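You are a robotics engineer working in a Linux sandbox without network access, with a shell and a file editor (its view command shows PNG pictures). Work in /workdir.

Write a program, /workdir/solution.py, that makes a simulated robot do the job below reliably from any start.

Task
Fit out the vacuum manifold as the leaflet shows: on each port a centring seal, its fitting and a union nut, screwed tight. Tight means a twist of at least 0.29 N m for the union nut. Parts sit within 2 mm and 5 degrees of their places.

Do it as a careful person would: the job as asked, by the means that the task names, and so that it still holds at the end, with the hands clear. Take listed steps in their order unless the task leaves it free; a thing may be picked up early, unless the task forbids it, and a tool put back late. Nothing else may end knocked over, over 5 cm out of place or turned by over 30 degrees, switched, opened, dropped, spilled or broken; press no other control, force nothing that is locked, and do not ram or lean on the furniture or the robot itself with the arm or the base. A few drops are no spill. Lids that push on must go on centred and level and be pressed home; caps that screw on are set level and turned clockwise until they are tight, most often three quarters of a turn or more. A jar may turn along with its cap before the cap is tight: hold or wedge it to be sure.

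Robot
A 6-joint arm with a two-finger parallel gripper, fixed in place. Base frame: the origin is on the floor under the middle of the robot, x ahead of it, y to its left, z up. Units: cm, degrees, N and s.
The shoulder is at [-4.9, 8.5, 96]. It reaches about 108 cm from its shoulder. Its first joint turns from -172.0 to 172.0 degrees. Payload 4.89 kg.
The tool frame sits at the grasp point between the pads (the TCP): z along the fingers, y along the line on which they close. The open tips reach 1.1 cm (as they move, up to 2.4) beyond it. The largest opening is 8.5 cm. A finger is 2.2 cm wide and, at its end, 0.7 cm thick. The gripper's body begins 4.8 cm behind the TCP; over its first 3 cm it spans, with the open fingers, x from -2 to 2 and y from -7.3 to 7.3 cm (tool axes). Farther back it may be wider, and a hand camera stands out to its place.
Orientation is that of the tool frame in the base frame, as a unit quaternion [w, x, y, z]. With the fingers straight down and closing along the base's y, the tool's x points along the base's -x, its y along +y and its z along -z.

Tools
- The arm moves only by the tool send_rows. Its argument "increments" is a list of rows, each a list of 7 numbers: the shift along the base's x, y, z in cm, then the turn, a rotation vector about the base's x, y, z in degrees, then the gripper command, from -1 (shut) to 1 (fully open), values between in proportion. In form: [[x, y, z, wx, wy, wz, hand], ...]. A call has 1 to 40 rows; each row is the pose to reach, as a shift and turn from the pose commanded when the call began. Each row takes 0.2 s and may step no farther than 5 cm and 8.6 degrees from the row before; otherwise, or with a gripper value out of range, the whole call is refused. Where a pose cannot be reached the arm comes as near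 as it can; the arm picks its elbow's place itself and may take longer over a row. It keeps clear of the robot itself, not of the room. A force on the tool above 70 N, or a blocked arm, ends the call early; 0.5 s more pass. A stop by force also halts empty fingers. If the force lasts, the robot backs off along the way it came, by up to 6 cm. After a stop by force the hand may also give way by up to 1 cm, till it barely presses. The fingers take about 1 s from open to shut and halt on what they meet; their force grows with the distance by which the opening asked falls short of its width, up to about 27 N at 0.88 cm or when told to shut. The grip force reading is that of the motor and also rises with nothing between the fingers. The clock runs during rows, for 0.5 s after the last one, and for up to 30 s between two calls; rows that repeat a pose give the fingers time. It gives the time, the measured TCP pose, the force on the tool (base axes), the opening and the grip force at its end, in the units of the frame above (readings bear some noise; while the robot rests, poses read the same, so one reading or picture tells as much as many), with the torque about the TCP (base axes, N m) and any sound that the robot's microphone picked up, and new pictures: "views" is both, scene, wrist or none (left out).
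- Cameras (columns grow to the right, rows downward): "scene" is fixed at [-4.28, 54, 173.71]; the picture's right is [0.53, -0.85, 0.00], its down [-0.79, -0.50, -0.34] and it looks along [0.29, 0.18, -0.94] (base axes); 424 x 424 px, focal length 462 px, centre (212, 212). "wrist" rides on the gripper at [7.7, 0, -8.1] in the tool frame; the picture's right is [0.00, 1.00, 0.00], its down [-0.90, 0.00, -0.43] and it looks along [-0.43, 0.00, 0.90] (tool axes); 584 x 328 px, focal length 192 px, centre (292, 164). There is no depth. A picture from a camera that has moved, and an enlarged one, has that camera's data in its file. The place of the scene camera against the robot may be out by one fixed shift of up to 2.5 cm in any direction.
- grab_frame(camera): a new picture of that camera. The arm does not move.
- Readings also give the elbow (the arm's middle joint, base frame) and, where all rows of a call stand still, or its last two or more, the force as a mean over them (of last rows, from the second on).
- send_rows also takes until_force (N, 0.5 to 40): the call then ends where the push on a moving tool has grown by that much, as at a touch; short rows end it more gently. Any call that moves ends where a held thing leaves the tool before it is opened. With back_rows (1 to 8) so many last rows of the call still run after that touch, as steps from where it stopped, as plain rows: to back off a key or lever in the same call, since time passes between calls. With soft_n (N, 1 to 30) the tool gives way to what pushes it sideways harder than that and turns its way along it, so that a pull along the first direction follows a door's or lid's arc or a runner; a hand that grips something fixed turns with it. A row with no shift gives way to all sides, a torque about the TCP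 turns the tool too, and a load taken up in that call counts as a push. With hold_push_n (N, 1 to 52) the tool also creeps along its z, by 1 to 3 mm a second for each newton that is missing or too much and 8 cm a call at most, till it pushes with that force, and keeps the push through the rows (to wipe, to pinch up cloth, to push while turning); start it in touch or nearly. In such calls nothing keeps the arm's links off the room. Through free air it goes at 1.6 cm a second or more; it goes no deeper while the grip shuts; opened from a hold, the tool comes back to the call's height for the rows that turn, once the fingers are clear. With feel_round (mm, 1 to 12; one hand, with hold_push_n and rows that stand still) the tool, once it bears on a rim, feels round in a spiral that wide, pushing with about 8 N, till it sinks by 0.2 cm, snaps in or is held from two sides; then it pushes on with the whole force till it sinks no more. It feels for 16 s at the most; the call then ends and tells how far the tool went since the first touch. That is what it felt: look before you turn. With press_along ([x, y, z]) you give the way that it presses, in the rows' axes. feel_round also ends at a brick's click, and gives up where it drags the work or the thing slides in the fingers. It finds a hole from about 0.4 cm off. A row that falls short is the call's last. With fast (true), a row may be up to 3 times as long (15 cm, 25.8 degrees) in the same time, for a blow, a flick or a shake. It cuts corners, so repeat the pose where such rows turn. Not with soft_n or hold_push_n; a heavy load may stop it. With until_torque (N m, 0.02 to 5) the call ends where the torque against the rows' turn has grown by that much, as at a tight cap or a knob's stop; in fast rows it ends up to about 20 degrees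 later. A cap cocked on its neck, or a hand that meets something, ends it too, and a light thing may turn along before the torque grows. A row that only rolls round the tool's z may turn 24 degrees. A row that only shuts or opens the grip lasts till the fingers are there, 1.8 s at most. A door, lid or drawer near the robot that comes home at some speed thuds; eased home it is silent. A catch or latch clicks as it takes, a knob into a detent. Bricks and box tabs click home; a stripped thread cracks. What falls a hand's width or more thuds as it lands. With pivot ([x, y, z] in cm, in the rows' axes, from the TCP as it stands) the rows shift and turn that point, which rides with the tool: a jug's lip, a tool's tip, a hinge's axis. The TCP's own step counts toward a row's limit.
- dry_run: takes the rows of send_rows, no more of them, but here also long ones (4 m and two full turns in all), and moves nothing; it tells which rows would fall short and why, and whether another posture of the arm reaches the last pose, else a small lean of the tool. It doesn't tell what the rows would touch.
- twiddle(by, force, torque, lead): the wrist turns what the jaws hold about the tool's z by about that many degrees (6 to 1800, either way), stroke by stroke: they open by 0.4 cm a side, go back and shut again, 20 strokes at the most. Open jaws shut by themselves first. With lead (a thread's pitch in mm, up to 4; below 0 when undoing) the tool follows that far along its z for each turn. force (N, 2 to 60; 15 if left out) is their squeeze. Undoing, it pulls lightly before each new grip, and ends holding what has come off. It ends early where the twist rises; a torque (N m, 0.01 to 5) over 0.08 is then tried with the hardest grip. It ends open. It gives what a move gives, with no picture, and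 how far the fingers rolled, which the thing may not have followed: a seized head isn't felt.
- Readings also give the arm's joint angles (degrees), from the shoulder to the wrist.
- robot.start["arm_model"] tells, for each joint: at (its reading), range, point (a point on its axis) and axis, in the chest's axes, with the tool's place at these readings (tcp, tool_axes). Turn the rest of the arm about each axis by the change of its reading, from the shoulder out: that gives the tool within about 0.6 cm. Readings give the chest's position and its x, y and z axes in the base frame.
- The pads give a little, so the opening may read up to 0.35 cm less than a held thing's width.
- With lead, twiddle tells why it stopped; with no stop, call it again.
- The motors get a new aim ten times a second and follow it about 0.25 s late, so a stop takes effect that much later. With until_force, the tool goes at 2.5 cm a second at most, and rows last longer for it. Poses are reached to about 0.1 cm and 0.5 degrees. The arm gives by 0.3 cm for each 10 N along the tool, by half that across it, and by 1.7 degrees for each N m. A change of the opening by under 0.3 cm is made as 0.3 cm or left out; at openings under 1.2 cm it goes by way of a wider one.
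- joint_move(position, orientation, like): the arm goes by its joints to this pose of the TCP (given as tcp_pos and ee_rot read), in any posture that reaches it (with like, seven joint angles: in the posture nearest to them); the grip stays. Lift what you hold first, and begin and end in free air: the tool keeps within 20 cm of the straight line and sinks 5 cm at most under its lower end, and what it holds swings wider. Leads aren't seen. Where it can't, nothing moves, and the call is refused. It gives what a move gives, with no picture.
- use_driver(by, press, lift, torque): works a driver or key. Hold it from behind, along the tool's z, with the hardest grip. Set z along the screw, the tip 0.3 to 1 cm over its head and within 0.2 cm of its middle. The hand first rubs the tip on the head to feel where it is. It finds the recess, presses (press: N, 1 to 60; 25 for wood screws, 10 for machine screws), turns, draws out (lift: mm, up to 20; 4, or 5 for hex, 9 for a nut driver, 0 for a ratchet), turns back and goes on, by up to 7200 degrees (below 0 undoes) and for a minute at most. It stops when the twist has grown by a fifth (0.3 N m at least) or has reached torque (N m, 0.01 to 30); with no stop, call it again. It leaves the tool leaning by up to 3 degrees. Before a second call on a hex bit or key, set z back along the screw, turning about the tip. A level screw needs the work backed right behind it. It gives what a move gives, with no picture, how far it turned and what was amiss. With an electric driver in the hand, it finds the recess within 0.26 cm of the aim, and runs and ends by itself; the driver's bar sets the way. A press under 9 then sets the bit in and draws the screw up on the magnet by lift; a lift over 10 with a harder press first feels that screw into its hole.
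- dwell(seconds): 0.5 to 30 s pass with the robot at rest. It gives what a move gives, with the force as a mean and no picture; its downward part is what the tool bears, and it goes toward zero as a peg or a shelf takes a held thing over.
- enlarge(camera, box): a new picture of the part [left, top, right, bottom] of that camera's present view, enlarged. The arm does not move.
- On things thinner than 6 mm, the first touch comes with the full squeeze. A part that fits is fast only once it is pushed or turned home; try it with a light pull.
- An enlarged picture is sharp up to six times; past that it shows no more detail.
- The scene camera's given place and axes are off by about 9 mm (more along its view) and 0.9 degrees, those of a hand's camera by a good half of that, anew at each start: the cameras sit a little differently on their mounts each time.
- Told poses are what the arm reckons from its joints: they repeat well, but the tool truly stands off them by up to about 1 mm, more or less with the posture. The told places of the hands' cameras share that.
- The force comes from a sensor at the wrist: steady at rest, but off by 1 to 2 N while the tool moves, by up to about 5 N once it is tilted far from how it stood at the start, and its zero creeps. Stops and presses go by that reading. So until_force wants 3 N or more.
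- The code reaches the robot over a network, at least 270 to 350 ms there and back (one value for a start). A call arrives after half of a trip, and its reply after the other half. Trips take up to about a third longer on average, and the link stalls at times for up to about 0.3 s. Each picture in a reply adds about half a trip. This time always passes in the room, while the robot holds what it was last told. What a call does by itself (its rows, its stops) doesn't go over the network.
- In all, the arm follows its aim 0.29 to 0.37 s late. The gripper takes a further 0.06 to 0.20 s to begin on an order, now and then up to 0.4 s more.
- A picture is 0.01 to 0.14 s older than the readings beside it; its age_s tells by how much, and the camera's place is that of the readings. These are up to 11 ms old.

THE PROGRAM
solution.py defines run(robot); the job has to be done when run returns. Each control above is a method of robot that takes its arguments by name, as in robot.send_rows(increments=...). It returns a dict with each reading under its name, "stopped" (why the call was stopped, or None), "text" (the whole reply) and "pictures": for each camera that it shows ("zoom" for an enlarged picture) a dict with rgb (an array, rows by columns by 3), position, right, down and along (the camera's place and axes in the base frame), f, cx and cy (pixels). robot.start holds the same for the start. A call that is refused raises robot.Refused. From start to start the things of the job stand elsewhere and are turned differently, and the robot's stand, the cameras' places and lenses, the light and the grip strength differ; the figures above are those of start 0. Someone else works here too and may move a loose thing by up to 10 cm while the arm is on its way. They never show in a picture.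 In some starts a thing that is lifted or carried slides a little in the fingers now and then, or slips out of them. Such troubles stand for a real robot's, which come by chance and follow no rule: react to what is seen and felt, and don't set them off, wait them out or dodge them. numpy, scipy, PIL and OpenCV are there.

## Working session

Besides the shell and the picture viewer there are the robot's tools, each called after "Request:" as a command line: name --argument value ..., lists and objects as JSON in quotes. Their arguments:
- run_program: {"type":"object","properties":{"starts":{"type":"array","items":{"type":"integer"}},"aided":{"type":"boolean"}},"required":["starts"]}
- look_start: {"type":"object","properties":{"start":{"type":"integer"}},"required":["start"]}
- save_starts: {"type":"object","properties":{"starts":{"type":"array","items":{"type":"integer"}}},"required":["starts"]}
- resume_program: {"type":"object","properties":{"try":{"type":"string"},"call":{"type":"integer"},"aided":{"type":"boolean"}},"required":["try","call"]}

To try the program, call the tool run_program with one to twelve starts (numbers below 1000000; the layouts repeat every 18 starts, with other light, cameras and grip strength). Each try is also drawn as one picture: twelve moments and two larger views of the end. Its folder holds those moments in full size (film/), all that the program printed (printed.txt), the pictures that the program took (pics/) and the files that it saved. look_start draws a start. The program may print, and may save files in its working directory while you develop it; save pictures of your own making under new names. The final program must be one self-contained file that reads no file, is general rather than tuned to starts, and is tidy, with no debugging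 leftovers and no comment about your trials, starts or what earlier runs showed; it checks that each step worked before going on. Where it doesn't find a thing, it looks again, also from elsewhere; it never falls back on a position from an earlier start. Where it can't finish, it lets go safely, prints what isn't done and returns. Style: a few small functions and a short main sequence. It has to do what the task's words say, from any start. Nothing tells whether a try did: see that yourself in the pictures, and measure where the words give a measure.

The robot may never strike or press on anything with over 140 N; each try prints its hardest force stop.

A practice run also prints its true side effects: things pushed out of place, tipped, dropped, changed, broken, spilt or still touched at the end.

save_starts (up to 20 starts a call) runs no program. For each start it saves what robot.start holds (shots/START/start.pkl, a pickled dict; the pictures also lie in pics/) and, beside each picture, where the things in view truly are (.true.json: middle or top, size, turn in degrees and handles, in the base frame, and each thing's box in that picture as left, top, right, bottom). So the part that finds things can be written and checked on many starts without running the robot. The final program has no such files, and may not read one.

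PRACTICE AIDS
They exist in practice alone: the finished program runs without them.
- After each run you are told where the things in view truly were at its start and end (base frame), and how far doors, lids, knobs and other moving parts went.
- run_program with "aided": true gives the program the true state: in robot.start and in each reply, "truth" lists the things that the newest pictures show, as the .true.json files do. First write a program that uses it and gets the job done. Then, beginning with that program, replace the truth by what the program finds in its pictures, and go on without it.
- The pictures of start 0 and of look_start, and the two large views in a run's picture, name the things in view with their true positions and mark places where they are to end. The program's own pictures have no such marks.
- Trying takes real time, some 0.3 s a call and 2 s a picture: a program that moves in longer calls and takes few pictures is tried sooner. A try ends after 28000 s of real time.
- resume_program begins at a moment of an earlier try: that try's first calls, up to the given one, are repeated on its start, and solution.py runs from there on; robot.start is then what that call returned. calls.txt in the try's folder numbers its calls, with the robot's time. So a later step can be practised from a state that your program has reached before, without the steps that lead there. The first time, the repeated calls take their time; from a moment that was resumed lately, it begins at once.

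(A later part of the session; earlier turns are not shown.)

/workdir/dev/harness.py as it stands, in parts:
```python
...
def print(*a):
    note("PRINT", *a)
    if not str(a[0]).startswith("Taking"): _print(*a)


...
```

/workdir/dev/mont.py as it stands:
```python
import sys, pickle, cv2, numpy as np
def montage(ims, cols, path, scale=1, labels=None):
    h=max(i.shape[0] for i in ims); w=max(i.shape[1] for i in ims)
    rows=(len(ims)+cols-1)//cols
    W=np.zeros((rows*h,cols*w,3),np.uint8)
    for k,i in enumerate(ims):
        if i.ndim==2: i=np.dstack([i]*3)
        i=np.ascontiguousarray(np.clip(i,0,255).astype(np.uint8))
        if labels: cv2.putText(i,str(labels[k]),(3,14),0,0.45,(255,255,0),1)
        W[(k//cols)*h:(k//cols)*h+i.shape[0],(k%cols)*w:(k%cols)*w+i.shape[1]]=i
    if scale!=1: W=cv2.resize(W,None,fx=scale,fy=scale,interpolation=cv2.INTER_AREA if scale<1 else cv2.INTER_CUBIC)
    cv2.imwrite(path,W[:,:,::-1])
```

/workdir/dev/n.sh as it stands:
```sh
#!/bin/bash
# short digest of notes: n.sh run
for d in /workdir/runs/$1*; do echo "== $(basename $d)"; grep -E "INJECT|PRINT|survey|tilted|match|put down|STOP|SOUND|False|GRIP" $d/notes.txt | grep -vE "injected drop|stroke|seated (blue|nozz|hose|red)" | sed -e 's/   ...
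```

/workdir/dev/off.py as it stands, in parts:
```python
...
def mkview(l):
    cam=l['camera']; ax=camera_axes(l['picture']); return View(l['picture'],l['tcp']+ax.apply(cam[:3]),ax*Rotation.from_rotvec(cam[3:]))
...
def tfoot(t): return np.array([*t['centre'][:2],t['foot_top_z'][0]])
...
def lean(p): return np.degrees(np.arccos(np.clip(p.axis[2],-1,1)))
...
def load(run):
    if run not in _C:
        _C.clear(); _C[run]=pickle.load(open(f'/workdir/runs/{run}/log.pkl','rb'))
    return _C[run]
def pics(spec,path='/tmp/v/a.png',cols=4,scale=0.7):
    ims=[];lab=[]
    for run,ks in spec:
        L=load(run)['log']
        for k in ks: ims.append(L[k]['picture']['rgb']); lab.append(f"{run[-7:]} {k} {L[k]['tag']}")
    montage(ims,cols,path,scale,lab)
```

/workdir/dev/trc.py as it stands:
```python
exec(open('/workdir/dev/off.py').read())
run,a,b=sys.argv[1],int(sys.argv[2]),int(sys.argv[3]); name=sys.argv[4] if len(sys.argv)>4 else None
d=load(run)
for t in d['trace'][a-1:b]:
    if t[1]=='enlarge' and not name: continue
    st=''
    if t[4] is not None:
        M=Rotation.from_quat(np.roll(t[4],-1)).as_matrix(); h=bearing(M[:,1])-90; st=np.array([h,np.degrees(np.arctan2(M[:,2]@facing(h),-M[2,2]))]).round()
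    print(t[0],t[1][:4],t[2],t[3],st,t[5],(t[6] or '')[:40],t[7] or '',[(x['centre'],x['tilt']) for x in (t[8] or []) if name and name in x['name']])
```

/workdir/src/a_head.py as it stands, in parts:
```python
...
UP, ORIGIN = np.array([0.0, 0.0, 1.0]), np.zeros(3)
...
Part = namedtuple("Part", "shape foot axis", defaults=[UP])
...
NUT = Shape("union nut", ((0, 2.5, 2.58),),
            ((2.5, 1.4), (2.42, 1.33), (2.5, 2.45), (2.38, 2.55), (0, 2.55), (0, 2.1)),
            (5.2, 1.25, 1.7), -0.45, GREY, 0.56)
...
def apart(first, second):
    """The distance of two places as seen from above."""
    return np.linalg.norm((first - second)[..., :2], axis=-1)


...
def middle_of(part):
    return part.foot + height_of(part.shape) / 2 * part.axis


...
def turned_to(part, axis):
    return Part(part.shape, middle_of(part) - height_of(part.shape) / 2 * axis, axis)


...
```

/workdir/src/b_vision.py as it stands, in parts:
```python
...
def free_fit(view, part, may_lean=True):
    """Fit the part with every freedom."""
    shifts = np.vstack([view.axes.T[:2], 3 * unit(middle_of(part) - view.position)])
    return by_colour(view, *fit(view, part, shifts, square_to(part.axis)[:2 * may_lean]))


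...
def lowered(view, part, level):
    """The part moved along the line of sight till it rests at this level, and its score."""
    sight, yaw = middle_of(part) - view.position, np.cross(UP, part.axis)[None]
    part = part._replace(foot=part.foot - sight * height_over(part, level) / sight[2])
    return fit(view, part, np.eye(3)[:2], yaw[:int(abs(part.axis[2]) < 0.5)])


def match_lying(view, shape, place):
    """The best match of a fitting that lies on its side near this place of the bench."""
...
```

Request:
run_program --starts '[44,49,51,52,53,54,55,56]' --aided true

```text
start 44: the program ran to its end; ended at 462 s after 232 calls; force stops 0; side effects: none; picture: runs/021_start44/film.png
truly, at the start (base frame, cm): centring seal middle [5.2, 55.1, 75.7], turned -1.0 degrees; blue gauge head middle [-8.4, 63.3, 77.7], turned 48.0 degrees; centring seal middle [11.7, 54.9, 75.7], turned -1.0 degrees; hose nozzle middle [-7.8, 74.1, 76.7], turned -85.0 degrees; centring seal middle [18.2, 54.8, 75.7], turned -1.0 degrees; red vent valve middle [4.0, 45.6, 76.8], turned 128.0 degrees; union nut middle [36.7, 61.9, 75.2], turned -3.0 degrees; union nut middle [35.6, 76.2, 75.2], turned -169.0 degrees; union nut middle [29.3, 52.7, 75.2], turned 34.0 degrees; seal rest middle [11.7, 54.9, 74.6], turned -1.0 degrees
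truly, at the end (base frame, cm): blue gauge head middle [3.0, 67.1, 86.9], turned 40.0 degrees; hose nozzle middle [13.0, 67.0, 85.9], turned -92.0 degrees; centring seal middle [23.0, 67.0, 83.0], turned 92.0 degrees; red vent valve middle [12.7, 15.3, 6.1], turned 72.0 degrees; union nut middle [36.7, 61.9, 75.2], turned -3.0 degrees; union nut middle [35.6, 76.2, 75.2], turned -169.0 degrees; union nut middle [29.3, 52.7, 75.2], turned 34.0 degrees; seal rest middle [11.7, 54.9, 74.6], turned -1.0 degrees
Stopped, as a red vent valve is nowhere to be seen. Not done: red vent valve on port 3, union nut on port 1, union nut on port 2, union nut on port 3.

start 49: the program ran to its end; ended at 1313 s after 554 calls; force stops 0; side effects: none; picture: runs/021_start49/film.png
truly, at the start (base frame, cm): centring seal middle [4.8, 52.1, 75.7], turned -9.0 degrees; blue gauge head middle [-30.1, 71.5, 77.7], turned 166.0 degrees; centring seal middle [11.2, 51.1, 75.7], turned -9.0 degrees; hose nozzle middle [-15.4, 51.9, 76.7], turned -105.0 degrees; centring seal middle [17.6, 50.0, 75.7], turned -9.0 degrees; red vent valve middle [-38.6, 72.9, 76.8], turned -98.0 degrees; union nut middle [29.8, 82.3, 75.2], turned 135.0 degrees; union nut middle [-2.6, 74.1, 75.2], turned 154.0 degrees; union nut middle [29.4, 67.2, 75.2], turned 142.0 degrees; seal rest middle [11.2, 51.1, 74.6], turned -9.0 degrees
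truly, at the end (base frame, cm): blue gauge head middle [-7.0, 67.0, 86.9], turned 142.0 degrees; hose nozzle middle [3.0, 67.0, 85.9], turned -121.0 degrees; centring seal middle [3.0, 67.0, 83.0], turned 90.0 degrees; red vent valve middle [13.0, 67.1, 86.0], turned 93.0 degrees; union nut middle [29.8, 82.3, 75.2], turned 135.0 degrees; union nut middle [-2.6, 74.1, 75.2], turned 154.0 degrees; union nut middle [-6.6, 48.2, 75.3], turned -93.0 degrees; seal rest middle [11.2, 51.0, 74.6], turned -9.0 degrees
Stopped, as too much went wrong. Not done: union nut on port 1, union nut on port 2, union nut on port 3.

start 51: the program ran to its end; ended at 889 s after 438 calls; force stops 0; side effects: none; picture: runs/021_start51/film.png
truly, at the start (base frame, cm): centring seal middle [16.3, 61.6, 75.7], turned -38.0 degrees; blue gauge head middle [-2.0, 60.0, 77.7], turned 88.0 degrees; centring seal middle [21.4, 57.6, 75.7], turned -38.0 degrees; hose nozzle middle [-13.7, 83.9, 76.7], turned 94.0 degrees; centring seal middle [26.5, 53.6, 75.7], turned -38.0 degrees; red vent valve middle [-11.1, 55.0, 76.8], turned -129.0 degrees; union nut middle [39.5, 59.3, 75.2], turned -154.0 degrees; union nut middle [27.3, 80.5, 75.2], turned 99.0 degrees; union nut middle [45.7, 75.3, 75.2], turned 155.0 degrees
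truly, at the end (base frame, cm): blue gauge head middle [3.0, 72.0, 86.9], turned 86.0 degrees; hose nozzle middle [13.0, 72.1, 85.9], turned 115.0 degrees; red vent valve middle [23.0, 72.1, 86.0], turned -86.0 degrees; union nut middle [39.3, 59.4, 75.2], turned -157.0 degrees; union nut middle [27.5, 80.1, 75.2], turned 96.0 degrees; union nut middle [37.1, 74.5, 75.2], turned -174.0 degrees; seal rest middle [21.4, 57.6, 74.6], turned -38.0 degrees
Stopped, as too much went wrong. Not done: union nut on port 1, union nut on port 2, union nut on port 3.

start 52: the program ran to its end; ended at 908 s after 396 calls; force stops 0; side effects: none; picture: runs/021_start52/film.png
truly, at the start (base frame, cm): centring seal middle [34.8, 49.9, 75.7], turned -46.0 degrees; blue gauge head middle [27.1, 55.7, 77.7], turned 143.0 degrees; centring seal middle [39.3, 45.3, 75.7], turned -46.0 degrees; hose nozzle middle [25.8, 63.7, 76.7], turned -161.0 degrees; centring seal middle [43.9, 40.7, 75.7], turned -46.0 degrees; red vent valve middle [18.8, 61.2, 76.8], turned 168.0 degrees; union nut middle [49.4, 22.0, 75.2], turned 121.0 degrees; union nut middle [80.1, 28.8, 75.2], turned -106.0 degrees; union nut middle [62.2, 21.6, 75.2], turned -18.0 degrees
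truly, at the end (base frame, cm): blue gauge head middle [42.5, 52.3, 86.9], turned 6.0 degrees; hose nozzle middle [49.5, 45.3, 85.9], turned 176.0 degrees; red vent valve middle [56.6, 38.2, 86.0], turned 140.0 degrees; union nut middle [42.4, 52.3, 82.8], turned 22.0 degrees; union nut middle [49.5, 45.3, 82.8], turned 161.0 degrees; union nut middle [56.6, 38.2, 82.8], turned -110.0 degrees; seal rest middle [39.3, 45.3, 74.6], turned -46.0 degrees; leaflet middle [64.2, 66.0, 87.3], turned -51.0 degrees
The manifold is fitted out.

start 53: the program ran to its end; ended at 938 s after 439 calls; force stops 0; side effects: none; picture: runs/021_start53/film.png
truly, at the start (base frame, cm): centring seal middle [32.4, 52.7, 75.7], turned -44.0 degrees; blue gauge head middle [53.2, 68.2, 77.7], turned 107.0 degrees; centring seal middle [37.1, 48.2, 75.7], turned -44.0 degrees; hose nozzle middle [45.4, 51.9, 76.7], turned 68.0 degrees; centring seal middle [41.7, 43.6, 75.7], turned -44.0 degrees; red vent valve middle [34.4, 80.9, 76.8], turned 179.0 degrees; union nut middle [48.6, 30.7, 75.2], turned -3.0 degrees; union nut middle [55.6, 37.4, 75.2], turned 51.0 degrees; union nut middle [86.3, 51.1, 75.2], turned -56.0 degrees; seal rest middle [37.1, 48.2, 74.6], turned -44.0 degrees
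truly, at the end (base frame, cm): 
Stopped, as too much went wrong. Not done: centring seal on port 1, blue gauge head on port 1, red vent valve on port 3, union nut on port 1, union nut on port 2, union nut on port 3.

start 54: the program ran to its end; ended at 884 s after 451 calls; force stops 0; side effects: vm nozzle on the floor; picture: runs/021_start54/film.png
truly, at the start (base frame, cm): centring seal middle [10.3, 62.6, 75.7], turned 35.0 degrees; blue gauge head middle [-12.7, 82.2, 77.7], turned -108.0 degrees; centring seal middle [15.6, 66.3, 75.7], turned 35.0 degrees; hose nozzle middle [18.5, 91.6, 76.7], turned 13.0 degrees; centring seal middle [21.0, 70.0, 75.7], turned 35.0 degrees; red vent valve middle [-9.0, 88.4, 76.8], turned -76.0 degrees; union nut middle [33.0, 74.4, 75.2], turned 49.0 degrees; union nut middle [35.1, 87.1, 75.2], turned -67.0 degrees; union nut middle [31.9, 63.4, 75.2], turned 13.0 degrees
truly, at the end (base frame, cm): blue gauge head middle [3.0, 82.1, 86.9], turned -117.0 degrees; centring seal middle [23.1, 82.0, 83.0], turned 93.0 degrees; hose nozzle middle [24.3, 45.3, 1.3], turned -148.0 degrees; centring seal middle [13.0, 82.0, 83.0], turned 97.0 degrees; red vent valve middle [-9.0, 88.4, 76.8], turned -76.0 degrees; union nut middle [33.0, 74.4, 75.2], turned 49.0 degrees; union nut middle [35.1, 87.1, 75.2], turned -67.0 degrees; union nut middle [31.9, 63.4, 75.2], turned 13.0 degrees; seal rest middle [15.6, 66.3, 74.6], turned 35.0 degrees
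Stopped, as a hose nozzle is nowhere to be seen. Not done: hose nozzle on port 2, red vent valve on port 3, union nut on port 1, union nut on port 2, union nut on port 3.

start 55: the program ran to its end; ended at 802 s after 349 calls; force stops 0; side effects: none; picture: runs/021_start55/film.png
truly, at the start (base frame, cm): centring seal middle [6.6, 52.9, 75.7], turned -3.0 degrees; blue gauge head middle [-8.2, 87.1, 77.7], turned 92.0 degrees; centring seal middle [13.1, 52.6, 75.7], turned -3.0 degrees; hose nozzle middle [18.9, 57.6, 76.7], turned 93.0 degrees; centring seal middle [19.6, 52.3, 75.7], turned -3.0 degrees; red vent valve middle [-7.0, 47.3, 76.8], turned 87.0 degrees; union nut middle [47.1, 62.2, 75.2], turned -179.0 degrees; union nut middle [29.5, 45.4, 75.2], turned -151.0 degrees; union nut middle [34.5, 55.5, 75.2], turned -71.0 degrees
truly, at the end (base frame, cm): blue gauge head middle [8.0, 67.0, 86.9], turned 86.0 degrees; hose nozzle middle [18.0, 67.0, 85.9], turned 111.0 degrees; red vent valve middle [28.1, 67.0, 86.0], turned 75.0 degrees; union nut middle [28.0, 67.0, 82.8], turned 147.0 degrees; union nut middle [8.0, 67.0, 82.8], turned 120.0 degrees; union nut middle [18.0, 67.0, 82.8], turned -158.0 degrees; leaflet middle [22.1, 85.7, 87.3], turned -5.0 degrees; seal rest middle [13.1, 52.6, 74.6], turned -3.0 degrees
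The manifold is fitted out.

start 56: the program ran to its end; ended at 890 s after 396 calls; force stops 0; side effects: none; picture: runs/021_start56/film.png
truly, at the start (base frame, cm): centring seal middle [29.4, 44.0, 75.7], turned -28.0 degrees; blue gauge head middle [57.6, 53.8, 77.7], turned 152.0 degrees; centring seal middle [35.2, 41.0, 75.7], turned -28.0 degrees; hose nozzle middle [29.4, 77.2, 76.7], turned 177.0 degrees; centring seal middle [40.9, 37.9, 75.7], turned -28.0 degrees; red vent valve middle [20.4, 78.0, 76.8], turned 165.0 degrees; union nut middle [48.5, 25.4, 75.2], turned 54.0 degrees; union nut middle [81.6, 39.3, 75.2], turned -138.0 degrees; union nut middle [57.8, 28.0, 75.2], turned 164.0 degrees; seal rest middle [35.2, 41.0, 74.6], turned -28.0 degrees
truly, at the end (base frame, cm): blue gauge head middle [42.4, 59.4, 86.9], turned 153.0 degrees; hose nozzle middle [49.5, 52.3, 85.9], turned 153.0 degrees; red vent valve middle [56.6, 45.3, 86.0], turned -68.0 degrees; union nut middle [42.4, 59.4, 82.8], turned -31.0 degrees; union nut middle [49.5, 52.3, 82.8], turned 123.0 degrees; union nut middle [56.6, 45.3, 82.8], turned 63.0 degrees; seal rest middle [35.2, 41.0, 74.6], turned -28.0 degrees; leaflet middle [58.2, 76.4, 87.3], turned -38.0 degrees
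The manifold is fitted out.
```

```bash
cd /workdir; sed -i 's/|stroke|/|stroke|true tilted|seated (centring )?seal False|/; s/cut -c1-150/sed -e "s#missing \\[\\] ##; s# rest [0-9]* pics [0-9]*##" | cut -c1-120/' dev/n.sh; for s in 44 49 51 53 54; do dev/n.sh 021_start$s | head -34; done
```

```text
== 021_start44
[77 c49] match added nut [36.62 61.86 75.32] [0. 0. 1.] 0.84 pic 30
[84 c51] survey 0 loose 9 stacks [0, 0, 0]
[248 c132] INJECT drop red valve [10. 52.19 79.52]
[319 c167] survey 0 loose 3 stacks [2, 2, 1] missing ['red valve']
[390 c199] survey 35 loose 3 stacks [2, 2, 1] missing ['red valve']
[460 c231] survey -35 loose 3 stacks [2, 2, 1] missing ['red valve']
[460 c231] PRINT Stopped, as a red valve is nowhere to be seen. Not done: red vent valve on port 3, nut on port 1, union
== 021_start49
[88 c51] survey 0 loose 9 stacks [0, 0, 0]
[261 c132] INJECT drop red valve [-9.83 69.57 94.89]
[319 c159] match added red valve [-9.8 77.41 75.54] [0.03 0.99 -0.12] 1.11 pic 66
[319 c159] survey 0 loose 4 stacks [2, 2, 1]
[319 c159] GRIP red valve [-9.9 74.64 75.87] [87.55 0.] room [1.21]
[333 c165] put down red valve [-5.93 48.02 75.87] [-62.96 1.89] 96.89
[402 c195] match added red valve [-4.52 45.46 75.54] [0.45 -0.88 -0.12] 0.99 pic 82
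[402 c195] survey 0 loose 4 stacks [2, 2, 1]
[402 c195] GRIP red valve [-5.78 47.93 75.87] [116.88 40.] room [6.51]
[417 c201] put down red valve [-5.93 48.02 74.04] [117.04 -56.89] -56.89
[472 c227] survey 0 loose 4 stacks [2, 2, 1]
[520 c248] INJECT drop nut [14.42 67.05 92.14]
[559 c269] match added nut [37.17 69.38 75.29] [0. 0. -1.] 0.88 pic 113
[566 c271] survey 0 loose 3 stacks [2, 2, 2]
[566 c271] GRIP nut [37.17 69.38 76.54] [206.82 -55.] room [1.82]
[584 c278] put down nut [-5.93 48.02 76.54] [117.04 -42.97] -222.97
[584 c279] STOP stopped in row 5: the held thing left the tool
[587 c279] PRINT stopped in row 5: the held thing left the tool.
[626 c300] match added nut [37.15 69.98 75.7] [0. 0. -1.] 0.81 pic 126
[634 c302] survey 0 loose 3 stacks [2, 2, 2]
[634 c302] GRIP nut [37.15 69.98 76.95] [207.04 -55.] room [2.08]
[651 c309] put down nut [-5.93 48.02 76.83] [-62.96 30.] 125.0
[765 c349] match no nut [-5.43 48.04 74.67] [0.46 -0.88 -0.13] 0.64 pic 142
[765 c349] survey 0 loose 2 stacks [2, 2, 2] missing ['nut']
[856 c382] survey 35 loose 2 stacks [2, 2, 2] missing ['nut']
[949 c415] match added nut [-5.5 47.31 76.68] [-0.48 0.88 0.05] 0.73 pic 180
[949 c415] survey -35 loose 3 stacks [2, 2, 2]
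[949 c415] GRIP nut [-4.9 46.21 76.62] [121.06 -55.] room [3.04]
[959 c418] PRINT the nut is no longer where it was.
[1047 c453] match no nut [-5.41 48.1 74.49] [-0.46 0.88 0.14] 0.65 pic 201
[1047 c453] match no nut [12.22 68.11 74.75] [0.19 -0.19 -0.96] 0.61 pic 204
[1047 c453] survey 0 loose 2 stacks [2, 2, 2] missing ['nut']
[1139 c486] survey 35 loose 2 stacks [2, 2, 2] missing ['nut']
== 021_start51
[84 c51] survey 0 loose 9 stacks [0, 0, 0]
[98 c58] STOP stopped in row 18: the held thing left the tool
[102 c58] PRINT stopped in row 18: the held thing left the tool.
[148 c86] survey 0 loose 9 stacks [0, 0, 0]
[277 c152] INJECT drop nozzle [2.94 76.42 94.]
[349 c188] match added nozzle [24.22 84.86 75.43] [-0.97 0.19 -0.17] 0.92 pic 81
[349 c188] survey 0 loose 5 stacks [2, 1, 1]
[349 c188] GRIP nozzle [26.83 84.35 75.89] endwise [-87.64 -25.] room [-0.21]
[368 c195] put down nozzle [13.05 53. 74.05] [76.16 -25.] -25.0
[450 c233] match added nozzle [13.11 53. 75.43] [0.92 -0.34 -0.17] 0.87 pic 101
[450 c233] survey 0 loose 5 stacks [2, 1, 1]
[450 c233] GRIP nozzle [10.62 53.92 75.89] [158.86 40.] room [2.61]
[465 c239] put down nozzle [10.05 52.99 74.05] [59.26 -59.79] -59.79
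[522 c267] survey 0 loose 5 stacks [2, 1, 1]
[570 c288] INJECT drop red valve [13.22 67.15 88.35]
[625 c315] match added red valve [8.56 53.14 75.55] [0.21 0.97 -0.12] 1.09 pic 142
[625 c315] survey 0 loose 4 stacks [2, 2, 1]
[625 c315] GRIP red valve [7.96 50.43 75.88] [76.03 0.] room [6.86]
[639 c321] put down red valve [13.05 53. 75.88] [-83.84 1.89] 96.89
[707 c351] match added red valve [13.42 50.18 75.55] [0.11 -0.99 -0.12] 1.0 pic 158
[707 c351] survey 0 loose 4 stacks [2, 2, 1]
[707 c351] GRIP red valve [13.12 52.95 75.88] [96.08 40.] room [7.85]
[721 c357] put down red valve [13.05 53. 74.05] [56.16 -56.89] -56.89
[776 c384] survey 0 loose 4 stacks [2, 2, 1]
[824 c406] STOP stopped in row 11: the held thing left the tool
[827 c406] PRINT stopped in row 11: the held thing left the tool.
[867 c428] survey 0 loose 3 stacks [2, 2, 2]
[882 c435] STOP stopped in row 5: the held thing left the tool
[884 c435] PRINT stopped in row 5: the held thing left the tool.
[887 c437] PRINT Stopped, as too much went wrong. Not done: nut on port 1, union nut on port 2, union nut on port 3.
== 021_start53
[88 c51] survey 0 loose 9 stacks [0, 0, 0]
[102 c58] STOP stopped in row 11: the held thing left the tool
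[105 c58] PRINT stopped in row 11: the held thing left the tool.
[155 c86] survey 0 loose 9 stacks [0, 0, 0]
[230 c123] PRINT the fingers missed the seal.
[279 c149] survey 0 loose 7 stacks [1, 1, 0]
[331 c173] PRINT the blue gauge slid in the fingers.
[331 c173] put down blue gauge [31.1 63.59 73.93] [63.93 -0.67] -0.67
[391 c201] survey 0 loose 6 stacks [1, 1, 1]
[440 c222] INJECT drop nozzle [53.02 55.76 87.73]
[492 c248] match added nozzle [43. 44.17 75.31] [-0.98 -0.09 -0.17] 1.0 pic 116
[492 c248] survey 0 loose 5 stacks [2, 1, 1]
[492 c248] GRIP nozzle [45.65 44.42 75.77] [19.21 40.] room [-0.18]
[507 c254] put down nozzle [22.61 59.36 73.93] [69.14 -60.] -60.05
[567 c282] survey 0 loose 5 stacks [2, 1, 1]
[618 c303] INJECT drop red valve [47.22 64.72 94.78]
[697 c337] match added red valve [36.58 93.74 75.43] [-0.83 0.54 -0.12] 1.16 pic 156
[708 c341] match added blue gauge [30.21 47.88 75.42] [0.65 0.76 -0.1] 0.72 pic 157
[708 c341] survey 0 loose 6 stacks [0, 2, 1]
[708 c341] GRIP blue gauge [27.82 45.08 75.79] [48.32 -55.] room [0.01]
[724 c347] put down blue gauge [31.1 63.59 73.93] [63.93 28.51] 28.51
[805 c384] match added red valve [36.6 93.73 75.43] [-0.84 0.53 -0.12] 1.13 pic 180
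[805 c384] survey 0 loose 6 stacks [0, 2, 1]
[805 c384] GRIP red valve [38.94 92.24 75.76] endwise [57.11 40.] room [2.75]
[820 c390] put down red valve [22.61 59.36 73.93] [69.14 40.] 40.0
[901 c426] match added red valve [22.64 59.5 75.43] [-0.91 0.4 -0.12] 0.98 pic 201
[901 c426] survey 0 loose 6 stacks [0, 2, 1]
[901 c426] GRIP red valve [25.18 58.37 75.76] [-23.33 40.] room [2.19]
[917 c432] put down red valve [58.64 27.49 73.93] [25.12 -56.89] -56.89
[936 c438] PRINT Stopped, as too much went wrong. Not done: seal on port 1, blue gauge on port 1, red valve on port 3, n
== 021_start54
[82 c51] survey 0 loose 9 stacks [0, 0, 0]
[210 c117] INJECT drop nozzle [13.22 81.88 87.78]
[263 c145] match added nozzle [19.45 89.99 75.36] [-0.46 -0.87 -0.17] 0.97 pic 63
[263 c145] survey 0 loose 5 stacks [2, 1, 1]
[263 c145] GRIP nozzle [20.7 92.34 75.82] [62.36 0.] room [0.19]
[278 c151] put down nozzle [3.99 69. 75.81] [86.69 -4.79] -99.79
[357 c189] match added nozzle [3.87 66.29 75.36] [-0.08 -0.98 -0.17] 0.85 pic 79
[357 c189] survey 0 loose 5 stacks [2, 1, 1]
[357 c189] GRIP nozzle [4.1 68.94 75.82] [86.6 40.] room [1.73]
[372 c195] put down nozzle [3.99 69. 73.98] [26.69 -59.79] -59.79
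[427 c223] survey 0 loose 5 stacks [2, 1, 1]
[442 c229] INJECT drop nozzle [8.22 74.96 83.78]
[511 c265] match added nozzle [8.44 78.43 75.36] [-0.13 -0.98 -0.17] 0.77 pic 115
[511 c265] survey 0 loose 5 stacks [2, 1, 1]
[511 c265] GRIP nozzle [8.8 81.07 75.82] [98.8 40.] room [0.07]
[518 c268] PRINT the nozzle is no longer where it was.
[586 c303] match added nozzle [8.45 78.4 75.36] [-0.12 -0.98 -0.17] 0.77 pic 135
[586 c303] survey 0 loose 5 stacks [2, 1, 1]
[586 c303] GRIP nozzle [8.77 81.05 75.82] [93.83 40.] room [-0.]
[593 c306] PRINT the nozzle is no longer where it was.
[660 c341] match added nozzle [8.51 78.43 75.36] [-0.14 -0.98 -0.17] 0.8 pic 155
[660 c341] survey 0 loose 5 stacks [2, 1, 1]
[660 c341] GRIP nozzle [8.89 81.07 75.82] [-81.26 -25.] room [-0.19]
[678 c348] PRINT the fingers missed the nozzle.
[748 c384] survey 0 loose 4 stacks [2, 1, 1] missing ['nozzle']
[760 c392] match added nut [31.95 63.33 75.23] [0. 0. 1.] 0.81 pic 185
[814 c417] survey 35 loose 4 stacks [2, 1, 1] missing ['nozzle']
[881 c450] survey -35 loose 4 stacks [2, 1, 1] missing ['nozzle']
[881 c450] PRINT Stopped, as a nozzle is nowhere to be seen. Not done: hose nozzle on port 2, red valve on port 3, nut o
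```

```bash
cd /workdir && python dev/trc.py 021_start49 275 281 nut | cut -c1-200; grep -E "confirm union" runs/021_start49/notes.txt; python dev/trc.py 021_start54 342 349 nozz | cut -c1-160; cat > /tmp/a.py <<'EOF'
exec(open('/workdir/dev/off.py').read())
def at(run,c): return [k for k,l in enumerate(load(run)['log']) if l['call']==c]
r='021_start49'
pics([(r,[113]+at(r,274)+[126,142,180]+at(r,418)),('021_start54',[115]+at('021_start54',268))])
EOF
python /tmp/a.py
```

```text
275 enla None None  None   [([29.8, 82.3, 75.2], 0), ([-2.6, 74.1, 75.2], 0), ([37.1, 69.4, 75.3], 180)]
276 send 578.2 [35.92, 68.77, 81.12] [-153.  -55.] 6.71   [([29.8, 82.3, 75.2], 0), ([-2.6, 74.1, 75.2], 0), ([37.1, 69.4, 75.3], 180)]
277 send 581.3 [35.9, 68.78, 77.08] [-153.  -55.] 6.71   [([29.8, 82.3, 75.2], 0), ([-2.6, 74.1, 75.2], 0), ([37.1, 69.4, 75.3], 180)]
278 send 583.8 [35.86, 68.82, 77.1] [-153.  -55.] 5.2   [([29.8, 82.3, 75.2], 0), ([-2.6, 74.1, 75.2], 0), ([37.1, 69.5, 75.3], 180)]
279 send 587.1 [33.39, 67.7, 82.07] [-158.  -54.] 0.96 stopped in row 5: the held thing left th  [([29.8, 82.3, 75.2], 0), ([-2.6, 74.1, 75.2], 0), ([37.2, 70.1, 75.3], 180)]
280 send 588.8 [33.39, 67.7, 82.08] [-158.  -54.] 2.6   [([29.8, 82.3, 75.2], 0), ([-2.6, 74.1, 75.2], 0), ([37.2, 70.1, 75.3], 180)]
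281 send 590.4 [33.4, 67.71, 87.07] [-158.  -54.] 2.6   [([29.8, 82.3, 75.2], 0), ([-2.6, 74.1, 75.2], 0), ([37.2, 70.1, 75.3], 180)]
[513 c245] confirm union nut [-0.01 -0.03  0.05] [0.01 0.   1.  ] 1.06
[576 c275] confirm union nut [ 0.15  0.19 -0.3 ] [ 0.14  0.19 -0.97] 0.87
[643 c306] confirm union nut [ 0.21  0.14 -0.71] [ 0.13  0.06 -0.99] 0.85
[959 c418] confirm union nut [ 0.11 -0.14 -0.22] [-0.44  0.9  -0.02] 0.5
[1240 c522] confirm union nut [ 0.3  -0.63 -0.06] [-0.52  0.78  0.35] 0.64
342 send 662.7 [-4.96, 85.31, 99.87] [90. -0.] 3.35   [([8.4, 77.5, 76.9], 56)]
343 send 668.0 [5.05, 78.88, 93.35] [-39. -19.] 3.35   [([8.4, 77.5, 76.9], 56)]
344 send 670.7 [8.3, 76.44, 84.16] [-81. -25.] 3.35   [([8.4, 77.5, 76.9], 56)]
345 enla None None  None   [([8.4, 77.5, 76.9], 56)]
346 send 672.7 [8.29, 75.71, 84.24] [-81. -25.] 3.35   [([8.4, 77.5, 76.9], 56)]
347 send 677.0 [8.27, 75.72, 76.76] [-81. -25.] 3.35   [([7.1, 77.3, 76.5], 71)]
348 send 678.5 [8.29, 75.72, 76.77] [-81. -25.] 3.27   [([7.1, 77.3, 76.5], 70)]
349 send 680.5 [8.29, 75.7, 76.69] [-81. -25.] 4.91   [([6.3, 77.1, 76.7], 70)]
```

View /tmp/v/a.png

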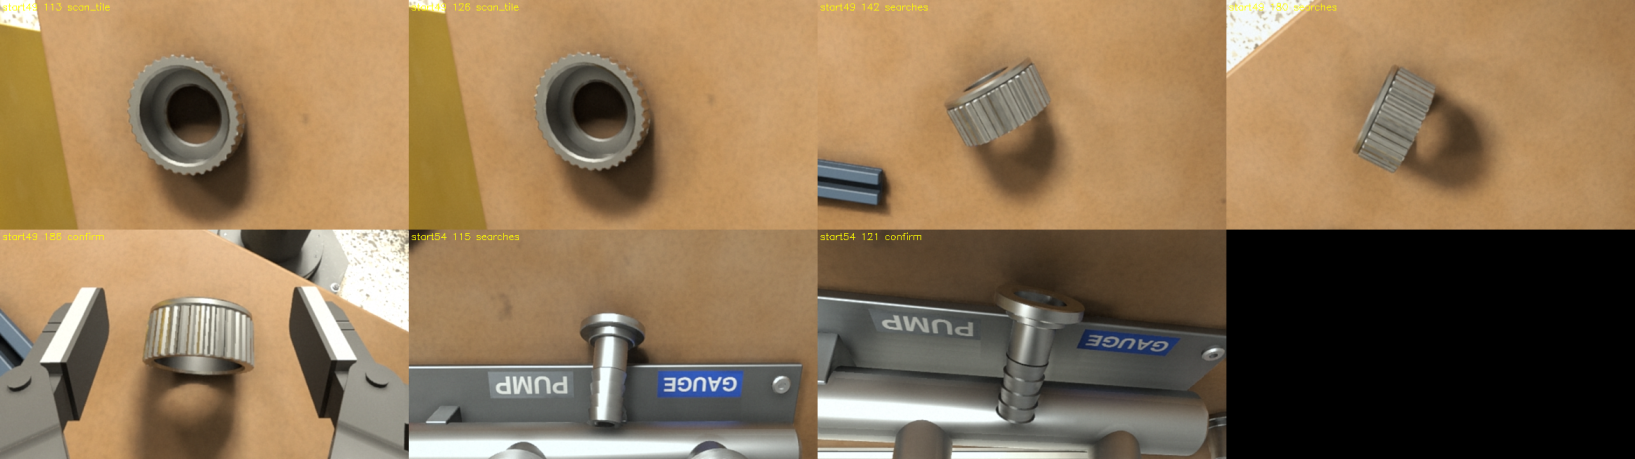

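```bash
cd /workdir && cat > dev/b11.py <<'EOF'
exec(open('/workdir/dev/off.py').read())
from multiprocessing import Pool
D=pickle.load(open('/workdir/dev/srch.pkl','rb'))[::2]
L=load('021_start49')['log']; T=[]
for k,l in enumerate(L):
    for t in l['truth']:
        if l['point'] is not None and l['half']<7 and t['name']==NUT.name and t['tilt']>20 and apart(np.array(t['centre']),l['point'])<3: T.append(dict(l,t=t,k=k,level=74.04))
def job(a):
    o,faint=a; v=mkview(o)
    if faint: v.edges=v.faint_edges
    if o['t'] and o['t']['name']==NUT.name and o['t']['tilt']>170:
        p,s=free_fit(v,turned_to(Part(NUT,tfoot(o['t'])),-UP)); q,qs=free_fit(v,turned_to(p,-UP),False); return ('flip',o['k'],faint,round(s,2),round(lean(p)),round(qs,2),middle_of(q)-o['t']['centre'])
    p,s=match_lying(v,NUT,np.r_[o['point'][:2],o['level']])
    if o['t'] and o['t']['name']==NUT.name:
        q,qs=lowered(v,turned_to(p,-p.axis),o['level']); f,fs=free_fit(v,p); return (o['tag'],o['k'],faint,round(s,2),round(qs,2),round(fs,2),p.axis,middle_of(p)-o['t']['centre'])
    return round(float(s),2)
P=Pool(2)
for r in P.map(job,[(o,f) for o in T for f in (0,1) if not(f and o['t']['tilt']>170)]): print(*r)
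for f in(0,1): print(sorted(P.map(job,[(o,f) for o in D]))[-8:])
EOF
time python dev/b11.py
```

```text
flip 113 0 0.93 180 0.92 [ 0.22  0.02 -0.58]
flip 115 0 0.91 174 0.78 [ 0.04 -0.08 -0.13]
flip 126 0 0.86 174 0.73 [-0.05 -0.12  0.4 ]
flip 128 0 0.88 173 0.73 [-0.03 -0.12 -0.07]
has_slid 129 0 0.37 0.35 0.46 [0.88 0.47 0.  ] [ 1.81 -2.87 -2.48]
has_slid 129 1 0.56 0.37 0.78 [ 0.66 -0.75  0.  ] [ 1.97 -3.1  -2.48]
searches 142 0 0.56 0.46 0.58 [ 0.46 -0.89  0.  ] [0.05 0.02 0.02]
searches 142 1 0.92 0.87 0.93 [ 0.45 -0.89  0.  ] [0.09 0.04 0.02]
searches 180 0 0.53 0.51 0.67 [ 0.46 -0.89  0.  ] [0.11 0.05 0.02]
searches 180 1 0.86 0.85 1.06 [ 0.5  -0.86  0.  ] [0.07 0.08 0.02]
confirm 186 0 0.71 0.49 0.71 [ 0.45 -0.89  0.  ] [0.09 0.05 0.02]
confirm 186 1 1.01 0.72 1.01 [ 0.46 -0.89  0.  ] [0.09 0.06 0.02]
searches 201 0 0.56 0.47 0.58 [ 0.46 -0.89  0.  ] [0.08 0.03 0.02]
searches 201 1 0.91 0.86 1.01 [ 0.46 -0.89  0.  ] [0.11 0.05 0.02]
searches 237 0 0.51 0.47 0.61 [ 0.46 -0.89  0.  ] [0.1  0.04 0.02]
searches 237 1 0.86 0.86 1.01 [-0.45  0.89  0.  ] [0.11 0.08 0.02]
confirm 243 0 0.85 0.38 0.87 [ 0.44 -0.9   0.  ] [ 0.18 -0.05  0.02]
confirm 243 1 1.14 0.51 1.19 [ 0.45 -0.9   0.  ] [ 0.18 -0.05  0.02]
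has_slid 244 0 0.53 0.52 0.64 [ 1.   -0.06  0.  ] [ 0.02 -0.35 -1.38]
has_slid 244 1 0.71 0.73 0.75 [ 0.94 -0.34  0.  ] [ 0.07 -0.37 -1.38]
has_slid 245 0 0.4 0.4 0.55 [-0.98 -0.17  0.  ] [-0.11  0.85 -2.78]
has_slid 245 1 0.64 0.64 0.73 [0.99 0.14 0.  ] [ 0.04  0.85 -2.78]
flip 250 0 0.83 174 0.76 [-0.01 -0.   -0.3 ]
[0.43, 0.45, 0.46, 0.5, 0.5, 0.58, 0.6, 0.66]
[0.6, 0.62, 0.64, 0.65, 0.65, 0.65, 0.67, 0.84]
real	0m26.414s
user	0m45.162s
sys	0m4.313s
```

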